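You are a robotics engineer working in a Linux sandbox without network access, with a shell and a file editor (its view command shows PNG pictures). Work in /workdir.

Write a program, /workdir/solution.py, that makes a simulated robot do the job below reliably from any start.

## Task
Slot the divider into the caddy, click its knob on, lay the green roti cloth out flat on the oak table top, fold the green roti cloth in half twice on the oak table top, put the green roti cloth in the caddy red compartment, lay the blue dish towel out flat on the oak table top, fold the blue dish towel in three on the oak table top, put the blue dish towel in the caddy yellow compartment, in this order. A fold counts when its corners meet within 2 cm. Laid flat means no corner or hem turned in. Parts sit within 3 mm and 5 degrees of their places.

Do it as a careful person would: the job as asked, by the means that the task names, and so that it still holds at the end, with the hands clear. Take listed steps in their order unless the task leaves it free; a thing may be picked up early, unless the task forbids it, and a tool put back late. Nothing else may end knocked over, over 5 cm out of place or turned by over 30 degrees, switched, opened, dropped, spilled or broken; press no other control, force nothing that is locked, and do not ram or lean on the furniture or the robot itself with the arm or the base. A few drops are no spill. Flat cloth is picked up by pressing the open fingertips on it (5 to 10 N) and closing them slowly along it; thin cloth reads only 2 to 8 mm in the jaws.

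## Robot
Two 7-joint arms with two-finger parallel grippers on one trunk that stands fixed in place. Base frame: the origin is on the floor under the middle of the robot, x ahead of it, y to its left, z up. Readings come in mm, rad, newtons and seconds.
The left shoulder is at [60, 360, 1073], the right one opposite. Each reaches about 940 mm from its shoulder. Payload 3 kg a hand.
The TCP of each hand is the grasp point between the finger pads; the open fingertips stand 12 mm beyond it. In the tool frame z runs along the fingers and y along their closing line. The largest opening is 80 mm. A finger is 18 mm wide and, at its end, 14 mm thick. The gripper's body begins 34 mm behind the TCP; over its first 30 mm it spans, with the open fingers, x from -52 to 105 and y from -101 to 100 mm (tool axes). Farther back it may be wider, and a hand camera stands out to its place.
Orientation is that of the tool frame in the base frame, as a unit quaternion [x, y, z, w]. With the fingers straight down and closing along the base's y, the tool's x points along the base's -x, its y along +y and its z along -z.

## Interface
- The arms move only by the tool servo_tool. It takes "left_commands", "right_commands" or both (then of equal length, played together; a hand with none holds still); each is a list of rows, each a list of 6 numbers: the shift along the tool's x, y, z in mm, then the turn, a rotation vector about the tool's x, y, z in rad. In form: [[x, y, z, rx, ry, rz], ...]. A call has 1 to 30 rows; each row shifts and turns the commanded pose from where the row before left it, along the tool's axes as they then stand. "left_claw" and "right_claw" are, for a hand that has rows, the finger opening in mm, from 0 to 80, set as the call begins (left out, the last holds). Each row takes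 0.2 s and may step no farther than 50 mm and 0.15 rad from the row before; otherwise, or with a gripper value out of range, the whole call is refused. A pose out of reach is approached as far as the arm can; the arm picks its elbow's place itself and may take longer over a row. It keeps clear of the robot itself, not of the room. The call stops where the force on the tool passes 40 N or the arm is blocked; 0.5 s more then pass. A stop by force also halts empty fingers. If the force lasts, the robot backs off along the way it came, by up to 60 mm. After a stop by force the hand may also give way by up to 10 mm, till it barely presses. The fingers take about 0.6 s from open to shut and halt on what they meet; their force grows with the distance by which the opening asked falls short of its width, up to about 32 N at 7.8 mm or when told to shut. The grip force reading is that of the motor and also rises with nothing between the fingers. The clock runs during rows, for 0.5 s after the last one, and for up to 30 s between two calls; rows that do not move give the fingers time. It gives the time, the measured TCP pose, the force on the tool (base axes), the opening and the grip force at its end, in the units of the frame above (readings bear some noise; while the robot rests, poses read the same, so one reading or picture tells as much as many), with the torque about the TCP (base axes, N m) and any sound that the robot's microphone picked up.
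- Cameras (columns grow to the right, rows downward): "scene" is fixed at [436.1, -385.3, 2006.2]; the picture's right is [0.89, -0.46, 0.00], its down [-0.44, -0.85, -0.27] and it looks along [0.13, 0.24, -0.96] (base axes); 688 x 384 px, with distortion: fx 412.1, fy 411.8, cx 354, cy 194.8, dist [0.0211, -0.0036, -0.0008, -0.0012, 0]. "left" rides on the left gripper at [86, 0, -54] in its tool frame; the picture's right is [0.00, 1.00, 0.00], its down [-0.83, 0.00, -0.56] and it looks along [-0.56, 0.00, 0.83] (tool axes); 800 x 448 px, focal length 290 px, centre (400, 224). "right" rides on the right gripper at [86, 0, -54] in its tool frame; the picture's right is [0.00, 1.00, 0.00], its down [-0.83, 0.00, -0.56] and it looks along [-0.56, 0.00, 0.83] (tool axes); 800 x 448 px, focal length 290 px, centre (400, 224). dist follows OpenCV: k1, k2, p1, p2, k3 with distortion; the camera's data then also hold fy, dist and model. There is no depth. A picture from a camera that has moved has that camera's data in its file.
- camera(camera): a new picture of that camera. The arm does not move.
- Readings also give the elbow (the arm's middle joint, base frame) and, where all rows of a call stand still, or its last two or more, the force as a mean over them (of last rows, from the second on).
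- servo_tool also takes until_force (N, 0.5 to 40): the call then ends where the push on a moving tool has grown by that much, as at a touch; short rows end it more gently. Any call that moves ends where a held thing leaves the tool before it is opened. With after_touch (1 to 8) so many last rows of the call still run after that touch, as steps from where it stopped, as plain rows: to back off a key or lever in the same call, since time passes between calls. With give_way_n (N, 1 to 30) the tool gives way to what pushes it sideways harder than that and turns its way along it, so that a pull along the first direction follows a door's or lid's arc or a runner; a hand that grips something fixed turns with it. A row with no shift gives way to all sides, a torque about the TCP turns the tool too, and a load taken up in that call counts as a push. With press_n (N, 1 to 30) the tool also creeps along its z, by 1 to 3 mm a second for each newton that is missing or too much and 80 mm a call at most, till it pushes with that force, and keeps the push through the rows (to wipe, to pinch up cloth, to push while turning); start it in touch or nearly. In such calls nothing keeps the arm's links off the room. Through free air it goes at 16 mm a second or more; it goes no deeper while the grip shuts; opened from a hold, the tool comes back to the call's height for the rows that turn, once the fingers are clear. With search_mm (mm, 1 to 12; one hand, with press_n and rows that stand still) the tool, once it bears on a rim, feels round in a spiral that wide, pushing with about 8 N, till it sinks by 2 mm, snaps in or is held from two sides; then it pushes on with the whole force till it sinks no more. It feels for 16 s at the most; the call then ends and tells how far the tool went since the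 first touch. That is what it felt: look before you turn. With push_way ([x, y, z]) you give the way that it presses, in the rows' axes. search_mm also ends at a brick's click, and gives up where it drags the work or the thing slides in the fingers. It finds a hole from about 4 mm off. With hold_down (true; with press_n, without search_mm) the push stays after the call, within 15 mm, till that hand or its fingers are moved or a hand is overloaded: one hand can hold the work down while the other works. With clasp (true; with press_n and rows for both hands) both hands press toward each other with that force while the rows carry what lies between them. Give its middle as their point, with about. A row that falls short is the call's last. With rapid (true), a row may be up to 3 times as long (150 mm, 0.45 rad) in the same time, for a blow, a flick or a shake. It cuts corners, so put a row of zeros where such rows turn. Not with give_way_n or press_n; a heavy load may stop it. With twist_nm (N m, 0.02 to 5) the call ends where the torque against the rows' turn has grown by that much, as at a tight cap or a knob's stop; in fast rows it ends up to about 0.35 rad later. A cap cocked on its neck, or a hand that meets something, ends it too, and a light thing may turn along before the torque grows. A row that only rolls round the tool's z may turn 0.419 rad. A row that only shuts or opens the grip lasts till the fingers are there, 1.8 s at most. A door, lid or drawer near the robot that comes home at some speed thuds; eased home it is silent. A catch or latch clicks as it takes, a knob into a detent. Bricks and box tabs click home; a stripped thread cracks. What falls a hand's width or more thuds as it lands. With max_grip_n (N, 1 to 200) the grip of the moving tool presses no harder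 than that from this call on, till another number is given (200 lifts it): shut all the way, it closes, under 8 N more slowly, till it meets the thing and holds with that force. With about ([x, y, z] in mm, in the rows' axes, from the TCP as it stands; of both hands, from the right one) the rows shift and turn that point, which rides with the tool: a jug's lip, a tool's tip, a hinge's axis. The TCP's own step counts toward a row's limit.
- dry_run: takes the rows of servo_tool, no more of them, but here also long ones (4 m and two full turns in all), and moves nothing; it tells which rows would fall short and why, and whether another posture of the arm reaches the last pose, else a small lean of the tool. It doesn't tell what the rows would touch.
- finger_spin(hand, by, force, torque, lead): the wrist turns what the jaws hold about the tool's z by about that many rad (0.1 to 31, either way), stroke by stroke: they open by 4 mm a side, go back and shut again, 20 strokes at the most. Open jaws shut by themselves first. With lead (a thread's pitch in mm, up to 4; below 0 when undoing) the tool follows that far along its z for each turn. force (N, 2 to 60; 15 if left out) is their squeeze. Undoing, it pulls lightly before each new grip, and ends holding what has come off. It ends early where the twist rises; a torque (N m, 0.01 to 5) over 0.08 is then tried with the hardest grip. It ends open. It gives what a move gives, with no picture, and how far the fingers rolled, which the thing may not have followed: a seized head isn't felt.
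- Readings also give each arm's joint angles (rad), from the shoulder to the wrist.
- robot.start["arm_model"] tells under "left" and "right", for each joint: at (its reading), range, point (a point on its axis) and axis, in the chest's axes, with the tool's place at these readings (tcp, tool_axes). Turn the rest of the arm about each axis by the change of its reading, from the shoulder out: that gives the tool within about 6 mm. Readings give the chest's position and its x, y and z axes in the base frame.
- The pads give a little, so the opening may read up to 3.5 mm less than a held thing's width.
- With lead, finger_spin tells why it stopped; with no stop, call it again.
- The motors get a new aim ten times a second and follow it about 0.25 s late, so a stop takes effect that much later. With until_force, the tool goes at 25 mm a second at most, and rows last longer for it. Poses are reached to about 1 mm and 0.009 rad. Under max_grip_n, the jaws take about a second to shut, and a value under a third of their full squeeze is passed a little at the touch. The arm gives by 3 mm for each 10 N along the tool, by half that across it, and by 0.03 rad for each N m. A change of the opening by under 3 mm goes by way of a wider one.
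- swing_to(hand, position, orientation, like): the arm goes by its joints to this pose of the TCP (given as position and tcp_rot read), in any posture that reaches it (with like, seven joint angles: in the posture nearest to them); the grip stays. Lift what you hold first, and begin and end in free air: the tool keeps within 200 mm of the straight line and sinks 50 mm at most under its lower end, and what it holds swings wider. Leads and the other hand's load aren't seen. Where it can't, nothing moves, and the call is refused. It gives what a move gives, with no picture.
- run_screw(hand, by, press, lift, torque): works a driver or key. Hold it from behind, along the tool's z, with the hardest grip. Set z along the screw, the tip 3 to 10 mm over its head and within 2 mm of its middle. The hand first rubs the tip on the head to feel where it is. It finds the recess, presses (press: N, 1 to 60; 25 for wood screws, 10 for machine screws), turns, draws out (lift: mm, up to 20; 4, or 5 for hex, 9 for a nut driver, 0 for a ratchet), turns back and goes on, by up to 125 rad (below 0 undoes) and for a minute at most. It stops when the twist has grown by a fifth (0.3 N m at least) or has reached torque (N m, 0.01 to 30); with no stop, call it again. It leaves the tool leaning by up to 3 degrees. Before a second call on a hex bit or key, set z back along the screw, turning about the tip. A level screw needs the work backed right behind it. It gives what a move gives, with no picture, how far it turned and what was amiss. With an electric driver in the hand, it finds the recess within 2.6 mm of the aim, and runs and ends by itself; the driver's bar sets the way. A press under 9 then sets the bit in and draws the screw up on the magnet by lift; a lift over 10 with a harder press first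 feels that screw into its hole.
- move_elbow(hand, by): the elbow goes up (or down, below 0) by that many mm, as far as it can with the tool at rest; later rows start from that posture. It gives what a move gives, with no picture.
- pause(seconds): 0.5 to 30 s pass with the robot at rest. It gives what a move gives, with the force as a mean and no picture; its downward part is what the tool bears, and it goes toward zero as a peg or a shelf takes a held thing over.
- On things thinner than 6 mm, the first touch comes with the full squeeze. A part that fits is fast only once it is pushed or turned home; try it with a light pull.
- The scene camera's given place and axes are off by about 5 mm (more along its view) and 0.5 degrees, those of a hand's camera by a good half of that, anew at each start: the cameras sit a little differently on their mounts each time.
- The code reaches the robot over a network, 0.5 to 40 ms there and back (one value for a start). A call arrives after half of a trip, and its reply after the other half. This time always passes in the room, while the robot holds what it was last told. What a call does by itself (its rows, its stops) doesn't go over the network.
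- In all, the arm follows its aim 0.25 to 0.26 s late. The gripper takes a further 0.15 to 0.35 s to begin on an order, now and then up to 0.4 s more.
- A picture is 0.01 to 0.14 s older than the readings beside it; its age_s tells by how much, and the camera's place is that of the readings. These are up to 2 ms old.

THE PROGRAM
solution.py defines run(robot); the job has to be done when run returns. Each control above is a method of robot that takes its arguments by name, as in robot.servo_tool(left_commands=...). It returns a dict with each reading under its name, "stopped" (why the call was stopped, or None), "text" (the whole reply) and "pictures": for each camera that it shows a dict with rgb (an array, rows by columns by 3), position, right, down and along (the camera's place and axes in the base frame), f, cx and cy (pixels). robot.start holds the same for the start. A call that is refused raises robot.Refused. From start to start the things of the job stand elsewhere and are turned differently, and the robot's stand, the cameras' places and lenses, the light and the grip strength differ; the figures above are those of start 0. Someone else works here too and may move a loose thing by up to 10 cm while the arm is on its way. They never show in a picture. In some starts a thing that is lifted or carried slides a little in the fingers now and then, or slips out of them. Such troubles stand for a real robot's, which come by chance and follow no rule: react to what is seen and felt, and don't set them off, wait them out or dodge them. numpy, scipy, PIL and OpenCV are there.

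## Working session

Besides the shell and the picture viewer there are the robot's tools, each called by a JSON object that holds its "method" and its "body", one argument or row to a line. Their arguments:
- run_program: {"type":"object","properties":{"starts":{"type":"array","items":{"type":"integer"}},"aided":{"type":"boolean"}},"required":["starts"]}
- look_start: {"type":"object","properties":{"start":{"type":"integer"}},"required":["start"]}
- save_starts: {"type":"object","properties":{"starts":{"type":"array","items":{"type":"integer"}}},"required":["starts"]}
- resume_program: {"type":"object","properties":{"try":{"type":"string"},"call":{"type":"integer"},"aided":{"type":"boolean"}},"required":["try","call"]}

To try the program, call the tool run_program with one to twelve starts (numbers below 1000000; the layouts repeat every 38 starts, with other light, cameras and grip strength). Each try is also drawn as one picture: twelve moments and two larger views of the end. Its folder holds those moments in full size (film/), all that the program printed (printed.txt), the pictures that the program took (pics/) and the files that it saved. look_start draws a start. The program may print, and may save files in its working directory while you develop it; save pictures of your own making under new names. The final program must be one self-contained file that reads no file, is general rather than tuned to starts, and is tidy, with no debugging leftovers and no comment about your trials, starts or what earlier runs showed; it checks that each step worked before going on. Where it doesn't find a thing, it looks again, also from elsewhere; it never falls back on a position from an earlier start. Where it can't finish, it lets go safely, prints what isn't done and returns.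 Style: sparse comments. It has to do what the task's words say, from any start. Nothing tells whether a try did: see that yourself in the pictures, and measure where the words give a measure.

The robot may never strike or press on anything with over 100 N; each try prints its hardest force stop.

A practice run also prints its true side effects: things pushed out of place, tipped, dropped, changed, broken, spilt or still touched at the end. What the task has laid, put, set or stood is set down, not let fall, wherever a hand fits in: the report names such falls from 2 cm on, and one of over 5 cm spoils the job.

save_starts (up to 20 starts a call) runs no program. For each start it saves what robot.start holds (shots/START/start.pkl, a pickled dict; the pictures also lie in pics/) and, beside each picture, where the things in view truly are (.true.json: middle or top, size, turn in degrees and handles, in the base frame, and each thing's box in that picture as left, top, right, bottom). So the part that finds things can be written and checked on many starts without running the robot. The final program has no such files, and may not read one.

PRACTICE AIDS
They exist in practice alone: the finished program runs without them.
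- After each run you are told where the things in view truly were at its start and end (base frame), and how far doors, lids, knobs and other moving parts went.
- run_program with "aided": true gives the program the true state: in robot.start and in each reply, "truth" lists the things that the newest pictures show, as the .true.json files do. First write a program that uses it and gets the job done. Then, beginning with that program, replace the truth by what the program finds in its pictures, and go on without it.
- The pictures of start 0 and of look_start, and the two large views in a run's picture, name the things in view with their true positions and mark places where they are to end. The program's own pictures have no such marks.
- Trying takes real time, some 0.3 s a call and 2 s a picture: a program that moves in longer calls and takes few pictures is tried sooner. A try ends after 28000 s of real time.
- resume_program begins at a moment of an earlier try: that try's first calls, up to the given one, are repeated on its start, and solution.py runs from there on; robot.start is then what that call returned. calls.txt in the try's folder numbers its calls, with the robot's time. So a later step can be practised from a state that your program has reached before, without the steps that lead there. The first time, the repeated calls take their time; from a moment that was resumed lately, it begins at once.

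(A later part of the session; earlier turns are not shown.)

```bash
cd /workdir && cat dev/old_p4_v045.py | sed -n 85,200p
```

```text
                self.done = 2
                self.put_in(packet)
                self.done = 3
                print('t%d' % self.arms.read['clock'])  #dbg
                return
            except Trouble as e:
                print('REDO', e, 't%d' % self.arms.read['clock'])  #dbg
                self.recover()
                if attempt == TRIES - 1:
                    raise


class Roti(Folder):
    colour = 'green'

    def fold(self, q):
        return self.quarter(self.halve(q))

    def free_corner(self, h, hem, out, side):
        """The corner of the half that has been laid down, and by how much its edges are out of true."""
        fence = np.array([hem + x * out + y * side for x, y in ((-90, 0), (100, 0), (100, 230), (-90, 230))])
        s = Sheet(self.arms.look(h), self.colour, hem - 260, hem + 260, TOP + 2, fence)
        if not s.area:
            return hem + 145 * side, math.inf
        draw(s, 'free' + h[0], [hem + 145 * side])  #dbg
        q, dents = s.quad()
        k = np.argmax(q @ (side - out))
        skew = unit(q[k - 1] - q[k]) @ unit(q[(k + 1) % 4] - q[k])
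        return q[k], max(dents.max(), 55 * abs(skew)) + 20 * (not s.whole)

    def halve(self, q):
        """Hang the cloth up by a hem, lay its lower half down, turn back and lay the held corners on the free ones."""
        a, size, bearing, inset, opening = self.arms, SIZE[self.colour][0], 0.2, 14, 40
        out, tab = perp(way(bearing)), inset + opening / 2
        hang, fold = size - tab, size / 2 - tab
        hem = vec(max(575, self.edge + 165), np.clip(self.border + 90, 50, 100))

        def back(hem, angle):
            arc = (-0.04, 1.05, 0), (0.29, 0.88, 0), (0.61, 0.58, 0.1), (0.83, 0.36, 0.25), (1, 0.22, 0.5)
            return [(hem + (size / 2 - 2 - x * (fold + 5)) * perp(way(angle)), angle, z * fold, -tilt) for x, z, tilt in arc]

        def route(drag, centre, angle):
            inward = unit(q.mean(0) - centre)
            if perp(way(angle)) @ inward < 0:
                return None
            up = [(centre + x * inward, angle, z, 0) for x, z in ((20, 70), (110, hang + 45))]
            down = (-53 - drag, 45), (-53 - drag, 14), (72 - drag, -14), (72, -30), (177, -119)
            return up + [(hem + x * out, bearing, hang + z, 0) for x, z in down] + back(hem, bearing)
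        plans = lambda q: [(crease(q, k - 1, 1 - inset / size, 22), partial(route, drag)) for drag in (100, 60, 20) for k in (1, 0, 3, 2)]
        stops, sweep = self.lift(q, plans, partial(self.pinch, opening=opening))
        a.move(*sweep(stops[:4]), step=32)
        a.hold(HANDS, 4)
        a.move(*sweep(stops[3:8]), step=32)
        (left, flaw), (right, other) = (self.free_corner(h, hem, out, SIDE[h] * way(bearing)) for h in HANDS)
        print('(%.0f %.0f L%d o%d,%d s%d)' % (flaw, other, norm(left - right), *(np.array([left, right]) - hem) @ out, ((left + right) / 2 - hem) @ way(bearing)), end=' ')  #dbg
        straight = max(flaw - 13, other - 13, abs(norm(left - right) - size) - 11) < self.slack
        straight = straight or self.slack == TRIES - 1  #dbg
        rest = back((left + right) / 2, heading(left - right)) if straight else [(hem + 262 * out, bearing, 25, 0.5)]
        a.play(a.route(sweep(stops[7:8] + rest), 24))
        say(a, 'laid')  #dbg
        a.hold(HANDS, 2, claw=56)
        self.last = hem + out * size / 4
        if not straight:
            raise Trouble('its lower half would not lie straight')
        q = self.tidy(self.survey(370), (144, 290), 14, 17)
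        closeups(self, q, 'half', [out])  #dbg
        return q

    def gather(self, grips):
        """Raise a ridge of both plies, working from the crease toward the open edge, then pinch it at both ends."""
        a, along = self.arms, unit(grips['right'][0] - grips['left'][0])
        hover = lambda shift, height: above({h: (p + shift * along, R) for h, (p, R) in grips.items()}, height)
        a.move(a.rise(), hover(0, 110), hover(0, 60), claw={'left': 64, 'right': 66})
        for shift, onward in ((0, 55), (55, 0)):
            a.move(hover(shift, 34), {'left': hover(shift, 20)['left']})
            a.feel({'left': hover(shift, 5)['left']}, 5)
            self.press(['left'], 8, level=True)
            self.narrow(['left'], SLOWLY[:4])
            a.move({'left': hover(shift, 34)['left']})
            a.move(hover(onward, 34), claw={'left': 60})
        a.move(hover(0, 20))
        wide_spy(self, 'seed')  #dbg
        a.feel(hover(0, 5), 5)
        self.press(grips, 8, level=True)
        held = self.shut(grips, SLOWLY[:5])
        wide_spy(self, 'shut')  #dbg
        for _ in range(2):
            jammed = [h for h in grips if held and a.width(h) > 5.2]
            if jammed:
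                a.move(a.shifted(jammed, 5 * UP))
                a.hold(jammed, 2, claw=30)
                self.press(jammed, 8)
                held = self.shut(jammed)
        return held

    def quarter(self, q):
        """Lift the halved cloth by its middle line and lay it down dragging."""
        a, end = self.arms, vec(max(480, self.edge + 75), self.border + 70)

        def plans(q):
            hang = (SIZE[self.colour][0] - 82) / 2
            down = (205, hang + 45), (205, hang + 14), (90, hang - 12), (15, 30), (0, 14)
            route = lambda centre, angle: [(centre, angle, hang + 45, 0)] + [(end + (x, 0), math.pi / 2, z, 0) for x, z in down]
            return [(crease(q, int(sides_of(q)[1] > sides_of(q)[0]), 0.5, 15), route)]
        stops, sweep = self.lift(q, plans, self.gather)
        a.move(*sweep(stops[:3]), step=26)
        a.hold(HANDS, 3)
        spy(self, 'hang')  #dbg
        a.move(*sweep(stops[2:]), step=26)
        a.hold(HANDS, 3, claw=70)
        self.last = end + (40, 0)
        q = self.tidy(self.survey(280), PACKET[self.colour], 12, 19)
        closeups(self, q, 'quarter', [vec(-1, 0), perp(way(0.2))])  #dbg
        return q

    def stowing(self, q, sense, facing, back, tilt):
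```

```bash
cd /workdir && ls runs/046_start324 | head -100 | tr '\n' ' '; echo; cat runs/046_start324/printed.txt; cat runs/046_start327/printed.txt; for d in runs/045_start31* runs/044_start30*; do echo $d; cat $d/printed.txt | cut -c1-900; done; cat dev/t_h2.py
```

```text
c026_quarter.png calls.txt film film.png j008_jaws_l.png j009_jaws_r.png j015_jaws_l.png j016_jaws_r.png j020_jaws_l.png j021_jaws_r.png j028_jaws_r.png k001_right.pkl k002_left.pkl k003_left.pkl k004_right.pkl k005_left.pkl k006_right.pkl k007_right.pkl k008_right.pkl k009_left.pkl k010_left.pkl k011_left.pkl k012_right.pkl k013_right.pkl k014_left.pkl k015_right.pkl k016_left.pkl k017_left.pkl k018_left.pkl k019_left.pkl k020_left.pkl k021_left.pkl k022_left.pkl k023_left.pkl k024_left.pkl k025_left.pkl k026_left.pkl k027_right.pkl k028_left.pkl k029_right.pkl k030_left.pkl k031_left.pkl k032_left.pkl k033_right.pkl k034_left.pkl k035_right.pkl k036_left.pkl k037_left.pkl k038_right.pkl k039_left.pkl k040_right.pkl k041_left.pkl k042_right.pkl k043_left.pkl k044_right.pkl k045_left.pkl k046_left.pkl k047_right.pkl k048_right.pkl k049_right.pkl k050_right.pkl k051_left.pkl k052_left.pkl k053_left.pkl k054_left.pkl k055_left.pkl k056_left.pkl k057_left.pkl k058_left.pkl log.txt p024_hang_l.png p025_hang_r.png p036_brush_l.png p037_brush_l.png pics printed.txt s001_one.png s002_one.png s003_skew.png s004_hem.png s005_hem.png s006_hem.png s007_flat.png s010_freel.png s011_freer.png s012_fold.png s017_again.png s027_fold.png s029_fold.png s030_one.png s031_one.png s032_hem.png s033_hem.png s034_hem.png s035_hem.png s038_brush.png solution.py w013_seed_l.png w014_seed_r.png w018_seed_l.png 
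onel onel | 34 skew | 45 MISS hem | 44 hem | 71 hem | 84 d3 g2 s4 <H> w 1.8 1.9 (4 4 L289 o-15,-3 s-17) [ 295 139 293 147 d3 s0 ] w 10.3 7.9 MISS [ 295 145 289 145 ] w 3.6 2.7 [ 152 146 147 145 d3 s0 ] w 2.9 [ 151 148 147 146 d8 s0 ] t427
| 22 oner | 20 onel relax | 29 hem | 71 hem | 71 d22 g22 s57 hem | 82 d8 g10 s8 hemX | 81 d17 g24 s10 BRUSH CAP
onel MISS onel MISS onel MISS onel MISS onel | 26 onel MISS | 27 onel | 39 next | 43 hem | 64 hem | 81 d3 g1 s9 hem | 82 d3 g3 s11 <H> w 2.0 1.9 (6 10 L284 o-20,-15 s-1) [ 293 146 294 144 d5 s0 ] w 2.4 10.8 MISS [ 295 147 289 143 ] w 2.0 6.3 MISS [ 298 142 279 146 ] w 2.1 3.0 [ 164 150 146 146 d10 s13 ] w 2.7 [ 157 156 142 146 d13 s18 ] t577
runs/045_start311
rigid t67 onel onel | 37 next relax | 53 hem | 82 d22 g26 s10 hemX | 84 d15 g18 s4 BRUSH | 84 d3 g3 s3 w 1.7 1.7 (6 4 L288 o-30,-2 s-19) [ 293 140 294 146 d3 s0 ] w 2.6 5.4 w 4.9 [ 156 146 148 148 d3 s31 ] REDO its corners do not meet t364
| 23 onel TROUBLE stopped in row 4 (left hand): the held thing left the tool; the commanded pose is now the measured one | 22 onel | 29 next | 54 hem | 82 d4 g5 s6 w 1.8 2.1 (4 9 L293 o-10,-14 s11) [ 292 142 292 141 d7 s0 ] w 2.5 3.0 [ 155 149 147 149 d11 s26 ] BAD relax w 2.6 [ 148 151 145 135 d21 s0 ] BAD t653
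| 37 onel | 41 skew | 63 hem | 84 d30 g31 s56 hem | 88 d12 g2 s50 next | 88 d12 g6 s55 next relax | 80 hem | 98 d4 g5 s1 w 2.3 2.3 [ 133 262 135 263 d5 s0 ] w 3.8 6.8 [ 256 131 261 142 d9 s30 ] REDO its corners do not meet t991
| 36 oner | 27 next CAP
runs/045_start312
RETRY RETRY rigid t79 onel onel | 40 next | 79 d14 g11 s34 hem | 84 d5 g7 s4 w 1.9 2.1 (4 5 L293 o-17,-9 s-5) [ 294 147 292 144 d11 s0 ] w 3.1 6.2 w 6.9 w 3.5 [ 158 148 146 149 d13 s19 ] w 7.9 [ 154 145 147 147 d9 s0 ] t384
| 30 onel relax | 41 TROUBLE stopped in row 3 (right hand): the held thing left the tool; the commanded pose is now the measured one | 39 next | 65 hem | 98 d7 g8 s-1 hem | 99 d7 g9 s2 hemX | 77 onel | 39 skew | 50 hem | 89 d14 g13 s43 hem | 99 d4 g6 s3 w 3.0 2.6 [ 133 265 133 258 d5 s0 ] w 12.7 10.8 [ 251 133 265 127 d14 s18 ] t799
runs/045_start313
rigid t70 onel relax onel | 30 MISS next | 32 next | 21 hem | 18 onel | 20 next | 28 skew | 42 next | 62 hem | 82 d7 g7 s8 w 10.8 2.0 (7 12 L234 o-27,-9 s0) REDO its lower half would not lie straight t435
| 77 d19 g17 s37 hem | 82 d9 g11 s9 hemX | 82 d8 g9 s11 BRUSH | 82 d7 g6 s12 w 2.0 2.4 (8 4 L274 o-2,-8 s0) [ 295 143 293 144 d3 s46 ] BAD w 3.2 5.6 w 3.8 relax [ 156 150 138 142 d8 s0 ] w 3.2 [ 153 167 135 132 d20 s31 ] BAD t696
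| 41 onel | 37 next | 59 hem | 97 d5 g6 s5 w 8.1 3.4 REDO stopped in row 4 (left hand): the held thing left the tool; the commanded pose is now the measured one t825
| 88 d11 g13 s51 hem | 95 d8 g10 s27 hemX | 100 d4 g6 s-3 w 2.3 2.9 [ 133 264 129 258 d4 s0 ] w 3.3 8.6 [ 251 131 262 145 d7 s47 ] BAD t1000
runs/045_start314
RETRY rigid t75 onel onel | 25 TROUBLE stopped in row 3 (left hand): the held thing left the tool; the commanded pose is now the measured one | 26 MISS skew | 26 MISS skew | 26 skew | 32 next | 59 hem | 81 d11 g8 s16 hem | 81 d5 g4 s10 w 2.6 2.0 (4 6 L285 o-8,-31 s11) [ 293 143 294 143 d16 s49 ] REDO its corners do not meet t393
| 42 onel | 27 next | 44 hem | 69 hem | 82 d13 g13 s10 hemX | 82 d9 g11 s10 BRUSH | 83 d5 g5 s7 w 2.3 1.7 (10 6 L285 o-21,-25 s19) [ 291 145 294 146 d7 s0 ] w 2.8 3.3 [ 172 147 144 149 d8 s38 ] BAD relax w 3.1 [ 166 145 152 150 d9 s21 ] BAD t759
| 36 onel | 37 next | 98 d4 g5 s5 hem | 95 d12 g6 s18 hem | 99 d5 g7 s1 w 7.9 2.6 [ 297 273 173 264 d56 s0 ] REDO its corners do not meet t931
| 54 hem | 60 next | 77 hem CAP
runs/045_start315
rigid t66 onel onel | 29 next | 53 hem | 83 d5 g5 s4 w 2.0 2.1 (5 3 L295 o-8,-13 s6) [ 295 145 290 144 d6 s0 ] w 5.9 3.1 w 6.3 w 7.4 [ 155 151 149 139 d3 s0 ] relax w 7.7 [ 156 144 141 143 d3 s0 ] t387
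| 34 onel | 43 next | 46 next | 42 onel | 37 MISS next | 38 next | 44 next | 73 hem | 94 d8 g8 s16 hem | 98 d9 g12 s1 hemX | 100 d13 g14 s-2 BRUSH | 99 d12 g12 s-2 hemX | 99 d10 g11 s2 BRUSH | 99 d6 g6 s1 w 2.7 2.6 [ 133 264 131 261 d4 s0 ] w 3.7 6.1 [ 255 128 261 134 d8 s21 ] t890
runs/045_start316
rigid t69 onel onel | 32 next | 61 hem | 81 d15 g17 s14 hemX | 83 d5 g3 s6 w 2.1 1.7 (7 2 L286 o-7,-6 s-8) [ 288 143 296 143 d4 s0 ] w 3.3 10.2 w 9.6 w 10.1 [ 185 169 145 145 d34 s49 ] REDO its corners do not meet t356
| 23 onel | 31 onel relax | 29 hem | 55 hem | 83 d15 g17 s2 hemX | 82 d15 g16 s9 BRUSH | 82 d7 g4 s10 w 1.8 8.7 (4 2 L287 o-11,-4 s-10) [ 293 146 300 146 d4 s0 ] w 2.8 10.2 w 4.5 relax [ 148 150 149 149 d4 s44 ] BAD w 4.7 [ 143 141 151 159 d5 s0 ] t700
| 44 onel | 37 hem | 79 next | 82 d63 g36 s68 hem | 68 onel MISS | 66 hem | 98 d15 g17 s0 hemX | 87 d5 g6 s43 hem | 100 d10 g11 s-2 hemX | 99 d4 g5 s1 w 3.0 2.6 [ 131 265 133 258 d4 s0 ] w 5.6 11.8 [ 250 140 268 125 d12 s45 ] REDO its corners do not meet t1101
CAP
runs/045_start317
AGAIN rigid t82 onel onel | 35 skew | 50 hem | 80 d15 g19 s12 MISS hemX | 80 d29 g26 s10 BRUSH | 83 d8 g1 s9 w 1.8 2.3 (5 3 L288 o-4,10 s5) [ 292 145 292 129 d6 s20 ] REDO its corners do not meet t297
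| 40 onel | 28 onel MISS | 27 onel | 30 skew | 61 hem | 82 d16 g19 s8 hemX | 86 d11 g15 s1 BRUSH | 86 d5 g3 s0 w 1.7 2.0 (11 11 L293 o-6,-19 s0) [ 294 147 296 141 d3 s0 ] w 2.3 3.0 relax [ 157 150 150 150 d8 s0 ] w 3.5 [ 163 146 141 157 d16 s0 ] BAD t646
| 39 onel | 41 next | 53 TROUBLE stopped in row 1 (left hand): the force on the tool passed its limit at 40 N (the readings are from after the stop); the commanded pose is now the measured one | 55 next | 58 onel | 39 next | 73 hem | 97 d7 g7 s8 next | 94 d19 g20 s19 hemX | 92 d10 g11 s23 BRUSH | 92 d5 g5 s24 hem | 97 d12 g11 s4 hemX | 87 d10 g13 s71 hem | 97 d11 g11 s1 hemX CAP
runs/045_start318
rigid t69 onel onel | 31 skew | 42 next relax | 59 hem | 80 d26 g28 s8 hemX | 84 d4 g4 s2 w 1.8 1.8 (6 10 L288 o-30,-10 s-14) [ 289 142 298 146 d3 s0 ] w 3.3 8.8 w 3.8 [ 168 157 147 145 d11 s25 ] REDO its corners do not meet t384
| 23 onel MISS | 23 onel | 28 next | 31 next | 57 next | 66 hem relax | 81 d8 g7 s10 w 2.1 2.3 (5 3 L289 o-17,-12 s0) [ 289 144 290 144 d10 s0 ] w 10.9 7.4 w 6.2 6.2 w 3.2 6.9 [ 150 172 156 142 d25 s40 ] BAD relax w 8.6 [ 144 144 151 150 d11 s0 ] t764
| 33 onel | 42 hem | 68 hem | 97 d5 g5 s1 hem | 99 d5 g5 s-2 w 2.6 2.4 [ 132 262 130 261 d4 s0 ] w 8.5 7.6 [ 251 125 262 144 d9 s0 ] t984
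runs/044_start301
seed 22 RETRY onel onel | 32 next | 33 next | 52 next | 60 next relax | 75 d10 g13 s48 hem | 83 d5 g7 s10 w 1.9 2.2 (5 7 L290 o-27,-20 s-11) [ 293 146 295 144 d3 ] w 2.8 2.9 [ 149 150 149 145 d3 ] relax w 4.4 [ 143 150 138 144 d9 ] t471
| 29 onel | 37 next | 65 hem | 98 d10 g13 s-1 hem | 98 d11 g12 s0 MISS nextX | 96 d15 g13 s9 hemX | 98 d7 g10 s1 w 2.7 2.7 [ 133 264 137 259 d9 ] REDO it is out of reach t712
runs/044_start302
seed 40 onel onel | 43 hem | 81 d21 g27 s8 hem | 82 d9 g7 s9 w 3.1 2.2 (3 8 L289 o12,-1 s11) [ 293 143 294 129 d7 ] BAD w 2.6 3.1 [ 155 166 155 153 d23 ] BAD relax w 3.1 [ 154 141 144 160 d16 ] BAD t359
| 44 onel MISS | 47 onel | 40 next | 54 MISS hem | 53 MISS next | 53 hem | 58 next | 58 hem | 74 hem | 85 d30 g39 s99 hem | 96 d6 g4 s8 w 2.3 2.5 [ 132 262 141 279 d13 ] BAD REDO it is out of reach t679
runs/044_start303
seed 40 onel onel | 34 skew | 53 hem | 82 d4 g3 s8 w 2.3 1.9 (3 4 L292 o-7,1 s1) relax [ 298 145 284 146 d6 ] w 2.5 3.0 [ 160 150 149 144 d5 ] relax w 4.2 [ 161 146 143 145 d4 ] t350
| 36 onel | 46 MISS skew | 45 skew | 50 hem | 94 d30 g35 s19 hem | 98 d19 g26 s1 hemX | 98 d13 g18 s0 hem | 99 d12 g17 s-3 hemX | 99 d13 g19 s-2 hem | 100 d14 g17 s-3 hemX | 99 d10 g12 s-2 hem | 99 d10 g13 s-2 TROUBLE stopped in row 14 (left hand): the held thing left the tool; the commanded pose is now the measured one T: it would not lie flat
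runs/044_start304
seed 40 onel onel | 29 next | 32 next | 57 MISS next | 58 hem | 78 d8 g7 s30 hem | 81 d6 g5 s10 w 2.2 1.9 (4 6 L288 o-16,-18 s4) [ 289 139 292 148 d7 ] w 2.8 3.7 [ 161 146 147 151 d12 ] relax w 2.4 [ 152 140 150 144 d6 ] t423
| 41 onel | 41 skew | 48 next | 48 next | 52 next | 61 next | 83 d20 g19 s66 next | 47 MISS hem | 47 hem | 65 onel | 52 hem | 60 hem w 7.9 2.8 [ 100 406 106 383 d15 ] BAD REDO it is out of reach t834
runs/044_start305
seed 22 FETCH AGAIN onel onel | 27 skew | 47 hem | 82 d4 g3 s11 w 2.5 2.0 (9 6 L280 o-18,-10 s0) [ 297 144 287 146 d8 ] w 3.1 4.2 [ 151 152 147 147 d6 ] relax w 3.3 [ 150 163 138 147 d8 ] t416
| 48 onel | 31 hem | 83 d29 g18 s67 hem | 99 d20 g24 s1 hem | 99 d16 g17 s0 hemX | 100 d12 g14 s-4 hem | 100 d12 g13 s-1 hemX | 80 hem | 98 d23 g30 s0 hem | 94 d5 g8 s21 hem | 93 d5 g7 s24 hem | 100 d11 g13 s-2 onel T: it would not lie flat
runs/044_start306
seed 22 RETRY onel onel | 34 skew | 34 skew | 36 onel | 31 skew | 54 hem | 82 d9 g9 s8 hem | 82 d8 g7 s5 w 2.2 1.9 (6 10 L286 o-18,-38 s15) [ 295 141 292 150 d6 ] w 2.5 3.5 [ 176 149 151 146 d13 ] BAD relax w 12.2 [ 174 160 147 143 d24 ] BAD t493
| 43 onel | 28 skew | 77 hem | 93 d23 g31 s12 hem | 97 d21 g30 s1 hemX | 99 d5 g6 s0 w 2.4 2.8 [ 131 260 131 256 d16 ] BAD w 4.3 2.9 [ 252 132 261 129 d15 ] BAD t749
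runs/044_start307
seed 22 AGAIN onel onel | 19 next | 16 next | 37 hem relax | 78 d14 g16 s10 hem | 82 d6 g6 s7 w 2.0 2.2 (7 5 L284 o-21,-8 s-8) [ 293 146 285 140 d8 ] w 3.6 4.2 [ 154 150 144 148 d8 ] relax w 11.5 [ 154 149 136 146 d6 ] t442
| 45 onel | 48 hem | 82 d46 g12 s124 hem | 99 d5 g4 s0 w 2.7 7.0 [ 130 262 133 262 d6 ] REDO it is out of reach t579
runs/044_start308
seed 40 relax onel onel | 36 next | 26 MISS next | 28 skew | 26 onel MISS | 27 skew | 29 skew | 31 onel | 26 next | 46 hem | 85 d6 g8 s0 w 1.7 2.0 (13 7 L291 o-37,2 s-29) [ 296 144 291 145 d7 ] w 2.3 3.5 relax [ 163 150 151 149 d8 ] w 3.5 [ 162 146 140 148 d14 ] BAD t580
| 35 onel | 34 onel | 42 skew | 70 hem | 93 d10 g9 s30 hem | 97 d7 g6 s5 next relax | 95 d11 g12 s12 hem | 99 d3 g3 s-1 w 2.4 2.1 [ 132 260 130 262 d3 ] REDO it is out of reach t847
import sys,glob,cv2,numpy as np,re
# open edge of the half folds, straightened, 3 px/mm
ims=[]
for r in sys.argv[1:]:
  for d in sorted(glob.glob(f'/workdir/runs/{r}*')):
    for f in sorted(glob.glob(d+'/s[0-9]*_fold.png')):
        im=cv2.imread(f)
        m=((im[...,0]==0)&(im[...,1]==255)&(im[...,2]==255))|((im[...,0]==0)&(im[...,1]==0)&(im[...,2]==255))
        ys,xs=np.nonzero(m)
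        if not len(xs): continue
        c,sz,an=cv2.minAreaRect(np.c_[xs,ys].astype(np.float32))
        z=cv2.getRectSubPix(im,(60,60),c).reshape(-1,3).astype(int)
        if max(sz)<270 or ((z[:,1]>z[:,0]+15)&(z[:,1]>z[:,2]+15)).mean()<0.1: continue
        if sz[0]>sz[1]: an-=90
        an=(an+90)%180-90
        M=cv2.getRotationMatrix2D(c,an,2.6); M[:,2]+=np.array([70,420])-np.array(c)-[sz and 0,0]; M[0,2]-=min(sz)/2*2.6-20
        im=cv2.warpAffine(im,M,(130,840),flags=cv2.INTER_CUBIC)
        cv2.putText(im,d.split('start')[1],(3,835),0,0.5,(0,255,255),1); ims.append(im)
while len(ims)%15: ims.append(ims[0]*0)
cv2.imwrite('/workdir/view/a.png',np.vstack([np.hstack(ims[i:i+15]) for i in range(0,len(ims),15)]))
```

```bash
cd /workdir && ls runs/04[456]_start*/w*shut_r* | tr '\n' ' ' | sed 's/runs\///g'; cat > dev/t_shut.py <<'E'
import sys,glob,cv2,numpy as np
rows=[]
for pat in sys.argv[1:]:
  for f in sorted(glob.glob(f'/workdir/runs/{pat}/w*shut_r.png')):
    d=f.rsplit('/',1)[0]; n=int(f.rsplit('/',1)[1][1:4])
    r=cv2.imread(f); l=cv2.imread(glob.glob(d+'/w%03d_*'%(n-1))[0])
    nxt=[g for g in sorted(glob.glob(d+'/s[0-9]*_fold.png')) if int(g.rsplit('/',1)[1][1:4])>n]
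    if not nxt: continue
    im=cv2.imread(nxt[0])
    m=((im[...,0]==0)&(im[...,1]==255)&(im[...,2]==255))|((im[...,0]==0)&(im[...,1]==0)&(im[...,2]==255))
    ys,xs=np.nonzero(m); c=((xs.min()+xs.max())/2,(ys.min()+ys.max())/2)
    pk=cv2.getRectSubPix(im,(200,200),c)
    row=np.hstack([l,r,pk]); cv2.putText(row,d.split('runs/')[1]+' %d'%n,(5,195),0,0.5,(0,255,255),1)
    rows.append(row)
cv2.imwrite('/workdir/view/a.png',np.vstack(rows))
E
python dev/t_shut.py 046_start324 046_start327 045_start311 045_start312 045_start315
```

```text
044_start301/w019_shut_r.png 044_start302/w018_shut_r.png 044_start303/w016_shut_r.png 044_start304/w019_shut_r.png 044_start305/w016_shut_r.png 044_start306/w022_shut_r.png 044_start307/w020_shut_r.png 044_start308/w023_shut_r.png 045_start311/w020_shut_r.png 045_start311/w040_shut_r.png 045_start312/w016_shut_r.png 045_start313/w032_shut_r.png 045_start314/w034_shut_r.png 045_start315/w016_shut_r.png 045_start316/w017_shut_r.png 045_start316/w042_shut_r.png 045_start317/w035_shut_r.png 045_start318/w018_shut_r.png 045_start318/w040_shut_r.png 046_start321/w015_shut_r.png 046_start322/w016_shut_r.png 046_start322/w031_shut_r.png 046_start324/w023_shut_r.png 046_start325/w013_shut_r.png 046_start325/w034_shut_r.png 046_start325/w043_shut_r.png 046_start326/w038_shut_r.png 046_start327/w033_shut_r.png 046_start328/w015_shut_r.png 
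```

View /workdir/view/a.png

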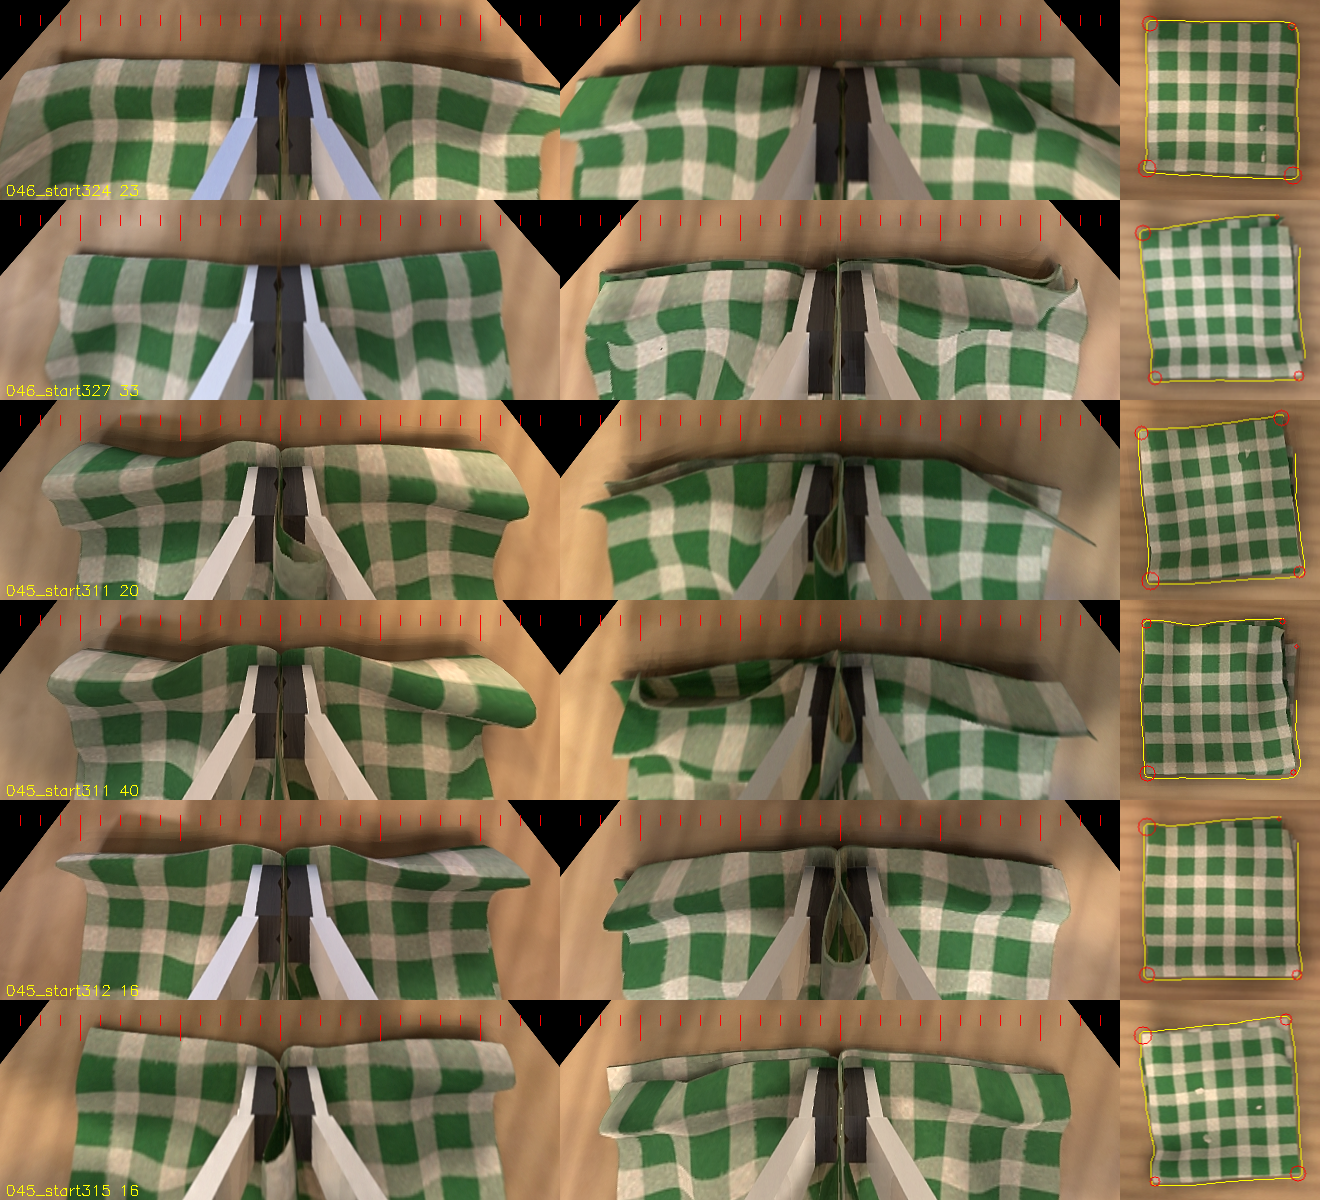

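```bash
cd /workdir && for d in runs/046_start32*; do echo $d; cat $d/printed.txt | grep -o '<[A-Z]*>[^|]*' | cut -c1-260; done; grep -h '^widths' runs/046*/log.txt | awk '{o=$2; gsub(/[\[\],]/,""); for(i=3;i<=NF;i++){n[o]++; if($i>5)w[o]++; if($i<1.25)e[o]++}} END{for(o in n)print o,n[o],w[o]+0,e[o]+0}' | sort -n; cat dev/x_n.py; cat dev/x_pre.py
```

```text
runs/046_start321
<C> w 3.0 3.0 [ 303 135 284 132 d8 s0 ] REDO its corners do not meet t300
runs/046_start322
<C> w 2.4 2.6 relax [ 293 125 298 138 d7 s0 ] REDO its corners do not meet t366
<CF> w 2.6 2.3 [ 301 148 293 131 d7 s0 ] REDO its corners do not meet t590
runs/046_start323
runs/046_start324
<H> w 1.8 1.9 (4 4 L289 o-15,-3 s-17) [ 295 139 293 147 d3 s0 ] w 10.3 7.9 MISS [ 295 145 289 145 ] w 3.6 2.7 [ 152 146 147 145 d3 s0 ] w 2.9 [ 151 148 147 146 d8 s0 ] t427
runs/046_start325
<C> w 2.6 2.1 [ 295 133 286 135 d5 s41 ] REDO its corners do not meet t316
<CF> w 3.0 2.2 [ 289 152 293 151 d9 s21 ] w 3.5 2.7 [ 130 190 176 156 d22 s34 ] REDO its corners do not meet t690
runs/046_start326
<CF> w 2.2 9.9 MISS [ 285 290 261 285 ] w 2.4 1.7 [ 295 135 290 146 d10 s33 ] REDO its corners do not meet t691
runs/046_start327
<H> w 2.0 1.9 (6 10 L284 o-20,-15 s-1) [ 293 146 294 144 d5 s0 ] w 2.4 10.8 MISS [ 295 147 289 143 ] w 2.0 6.3 MISS [ 298 142 279 146 ] w 2.1 3.0 [ 164 150 146 146 d10 s13 ] w 2.7 [ 157 156 142 146 d13 s18 ] t577
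runs/046_start328
<C> w 3.0 2.2 relax [ 292 136 281 157 d13 s43 ] REDO its corners do not meet t303
<H> w 2.0 2.6 (8 5 L286 o-12,-7 s-12) CAP
34 5 1 0
40 120 1 2
42 28 5 5
48 4 0 0
50 6 1 0
60 2 0 0
62 20 4 0
68 2 0 0


LIFTS, TRIES, CAP = 16, 9, 640
_n = [0]
def MODE(F):
    _n[0] += 1
    return ('C', 'H', 'C', 'CF')[(SID + _n[0] * 1) % 4]


def run(robot):
    global SID
    SID = start_id(robot)
    arms = Arms(robot)
    bench = Bench(arms)
    try:
        bench.survey(); bench.slot_divider(); bench.click_knob()
        roti, towel = Roti(bench), Towel(bench)
        roti.trawl_across(roti.survey())
        towel.set_aside()
        for k in range(9):
            roti.slack = 1
            flat = roti.flatten(k > 0, k > 0)
            try:
                roti.put_in(roti.fold(flat))
                print('t%d' % arms.read['clock'])
            except Trouble as e:
                print('REDO', e, 't%d' % arms.read['clock'])
                roti.recover()
            if arms.read['clock'] > CAP - 170: break
    except Capped: print('CAP')
    except (Trouble, robot.Refused) as reason:
        print('Not done', reason)


STEPS = ('slot the divider', 'click the knob on',
         'lay the roti cloth flat', 'fold the roti cloth', 'put the roti cloth into the red compartment',
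         'lay the towel flat', 'fold the towel', 'put the towel into the yellow compartment')


def withdraw(arms):
    """Set down whatever is held, and take the hands up and away."""
    for h in HANDS:
        if GENTLY + 0.2 < arms.width(h) < 30:
            arms.play(arms.route([{h: (over(arms.aim[h][0], 12), arms.aim[h][1])}], 10), until_force=4)
            arms.hold([h], 3, claw=50)
    arms.play(arms.route([arms.rise(200)]))
```

```bash
cd /workdir && grep -n "seed" -B12 -A32 dev/x_lab3.py | sed -n 1,120p; cat dev/t_pk.py; cat dev/t_mock3.py
```

```text
1-
2-
3-def run(robot):
4-    global SEED
5-    arms = Arms(robot)
6-    bench, sid = Bench(arms), start_id(robot)
7-    SEED = (10, 8) if sid % 2 else ()
8:    print('seed', sum(SEED) + 22, end=' ')
9-    bench.survey()
10-    try:
11-        bench.slot_divider()
12-        k = bench.knob or bench.search(KNOB)
13-        if arms.radius('left', k[0]) < 850 and k[0][0] > 740:
14-            print('FETCH', end=' ')
15-            bench.knob = None
16-            bench.fetch_knob(k)
17-        bench.click_knob()
18-    except Trouble as e:
19-        print('RIGID', e, end=' ')
20-        withdraw(arms)
21-    roti, towel = Roti(bench), Towel(bench)
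22-    roti.trawl_across(roti.survey())
23-    towel.set_aside()
24-    for cloth, heap in ((roti, False), (towel, True)):
25-        try:
26-            cloth.put_away(heap)
27-        except Trouble as e:
28-            print('T:', e)
29-        if cloth.done < 3:
30-            return
31-    if arms.read['clock'] < 700:
32-        cloth = (roti, towel)[sid // 2 % 2]
33-        try:
34-            cloth.last = cloth.bay()
35-            cloth.trawl_across(cloth.survey(), 0, True)
36-            s = cloth.survey()
37-            draw(s, 'out')
38-            print('OUT', s.area // 1000)
39-        except Trouble as e:
40-            print('OUT T:', e)
exec(open('/workdir/dev/t_opt.py').read().split("if __name__")[0])
import re
def packets(d,col):
    n=0; cad=None; lines=open(d+'/log.txt').read().split('\n')
    for i,l in enumerate(lines):
        if l.startswith('caddy ') : x=re.findall(r'-?[0-9.]+',l); cad=(np.array(x[:3],float),m.turn(m.UP,float(x[3])/573)); table=cad[0][:2]+[150,328]
        if l.startswith('look') and cad is not None:
            n=int(l.split()[1]); v=view(d,n); h=v.origin[2]-730
            if v.axes[2,2]>-0.9 or not 250<h<400 or v.width<70: continue
            fence=None; z=732; c=v.hit(np.array([400,200]),732)[:2]
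            if lines[i+1].startswith('refit'):
                x=re.findall(r'-?[0-9.]+',lines[i+1]); C=(np.array(x[:3],float)/10,m.turn(m.UP,float(x[3])/573))
                fence=np.array([(C[0]+C[1]@m.vec(x*145,y,0))[:2] for x,y in zip((-1,1,1,-1),np.repeat(m.BAY[col]+m.vec(2,-2),2))]); z=739.5
            try: s=m.Sheet(v,col,np.maximum(table-m.TABLE+10,c-300),np.minimum(table+m.TABLE-10,c+300),z,fence)
            except m.Trouble: continue
            if s.area and 0.85<s.area/np.prod(m.PACKET[col])<1.35 and (fence is not None or c[1]>table[1]-80) and s.quad()[1].max()<45: yield n,v,s,z,fence is not None
col=sys.argv[1]; ims=[]
for r in sys.argv[2:]:
  for d in sorted(glob.glob(f'/workdir/runs/{r}*')):
    for n,v,s,z,inside in packets(d,col):
        q,dents=s.quad(); sp=[]; tips=[]
        for k in range(4):
            out=m.heading(-m.unit(q[k-1]-q[k])-m.unit(q[k-3]-q[k])); t=[s.rim[np.argmax(s.rim@m.way(out+e))] for e in (-0.42,0.42)]; tips+=t; sp.append(s.stagger(q[k]))
        g=np.linalg.norm(s.rim[:,None]-q,axis=2).min(0)
        H=np.ptp(s.rim,axis=0).max()/2+14; lo=(s.rim.min(0)+s.rim.max(0))/2-H; S=330 if col=='green' else 495; cell=2*H/S
        im=np.ascontiguousarray(v.plan(lo,lo+2*H+1,z,cell)[0][:S,:S,::-1]); im=np.clip(im*(215/np.percentile(im,97)),0,255).astype(np.uint8)
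        for p in tips: cv2.circle(im,tuple(int(x) for x in (p-lo)/cell),2,(255,0,255),-1)
        im=np.ascontiguousarray(im.transpose(1,0,2)[::-1,::-1])
        cv2.line(im,(5,6),(5+int(20/cell),6),(0,255,255),2)
        cv2.putText(im,'%s/%d d%d g%d sp%s %s'%(d.split('start')[1],n,dents.max(),g.max(),','.join('%d'%x for x in sp),' '.join('%d'%x for x in m.sides_of(q))),(2,S-4),0,0.4,(0,255,255),1); ims.append(im)
N=6 if col=='green' else 4
ims+=[ims[0]*0]*(-len(ims)%N)
cv2.imwrite('/workdir/view/a.png',np.vstack([np.hstack(ims[k:k+N]) for k in range(0,len(ims),N)]))
exec(open('/workdir/dev/t_opt.py').read().split("if __name__")[0])
class FS:
    area=1
    def __init__(s,q): s.q=q
    def quad(s): return s.q,np.zeros(4)
    def stagger(s,c): return 0
_s=M.servo_tool
def st(s,**kw):
    r=_s(s,**kw)
    for h in m.HANDS: r[h+'_ft_force']=[0,0,9]
    return r
M.servo_tool=st
for sid in (0,29,26,3,4,5):
  for col,meth in (('green','C'),('green','H'),('blue','')):
    MD=meth
    G=setup('start%d'%sid,col); a=G.arms; m.CLOSE=False; m.draw=lambda *x:None; m.wide_spy=m.spy=m.jaws=lambda *x:None
    W,L=m.SIZE[col]; f=G.place(L,max(W,257))
    box=lambda c,u,l,w: np.array([c+x*l/2*u+y*w/2*m.perp(u) for x,y in((-1,-1),(1,-1),(1,1),(-1,1))])
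    q=box(f.centre,f.u,L,W)
    seq=[lambda:box(G.last,m.way(0.2),290,148),lambda:box(G.last,m.way(0),145,145)] if col=='green' else [lambda:box(f.point(127,0),f.u,127,253)]
    G.survey=lambda h=0: FS(seq.pop(0)()); m.closeups=lambda *x:None
    G.free_corner=lambda h,hem,out,side,depth=0,half=145:(hem+half*side,0)
    import io,contextlib
    try:
      with contextlib.redirect_stdout(io.StringIO()):
        st_=''
        m.MODE=lambda F:MD; q=G.fold(q); G.stow(q)
      print(sid,col,meth,G.table.round(),'ok',st_,getattr(G,'spine',np.zeros(2)).round(1),end=' | ')
    except m.Trouble as e: print(sid,col,meth,G.table.round(),e,end=' | ')
  print()
```

```bash
cd /workdir && python - <<'E'
import glob,cv2,numpy as np
ims=[]
for f in sorted(glob.glob('runs/044_start30*/c*_quarter.png'))+sorted(glob.glob('runs/046_start32[47]/c*_quarter.png')):
    im=cv2.imread(f); im=im[60:400,180:620].copy(); cv2.putText(im,f[5:18],(5,20),0,0.6,(0,255,255),2); ims.append(im)
while len(ims)%3: ims.append(ims[0]*0)
cv2.imwrite('view/a.png',np.vstack([np.hstack(ims[i:i+3]) for i in range(0,len(ims),3)]))
E
```

```text
(no output)
```

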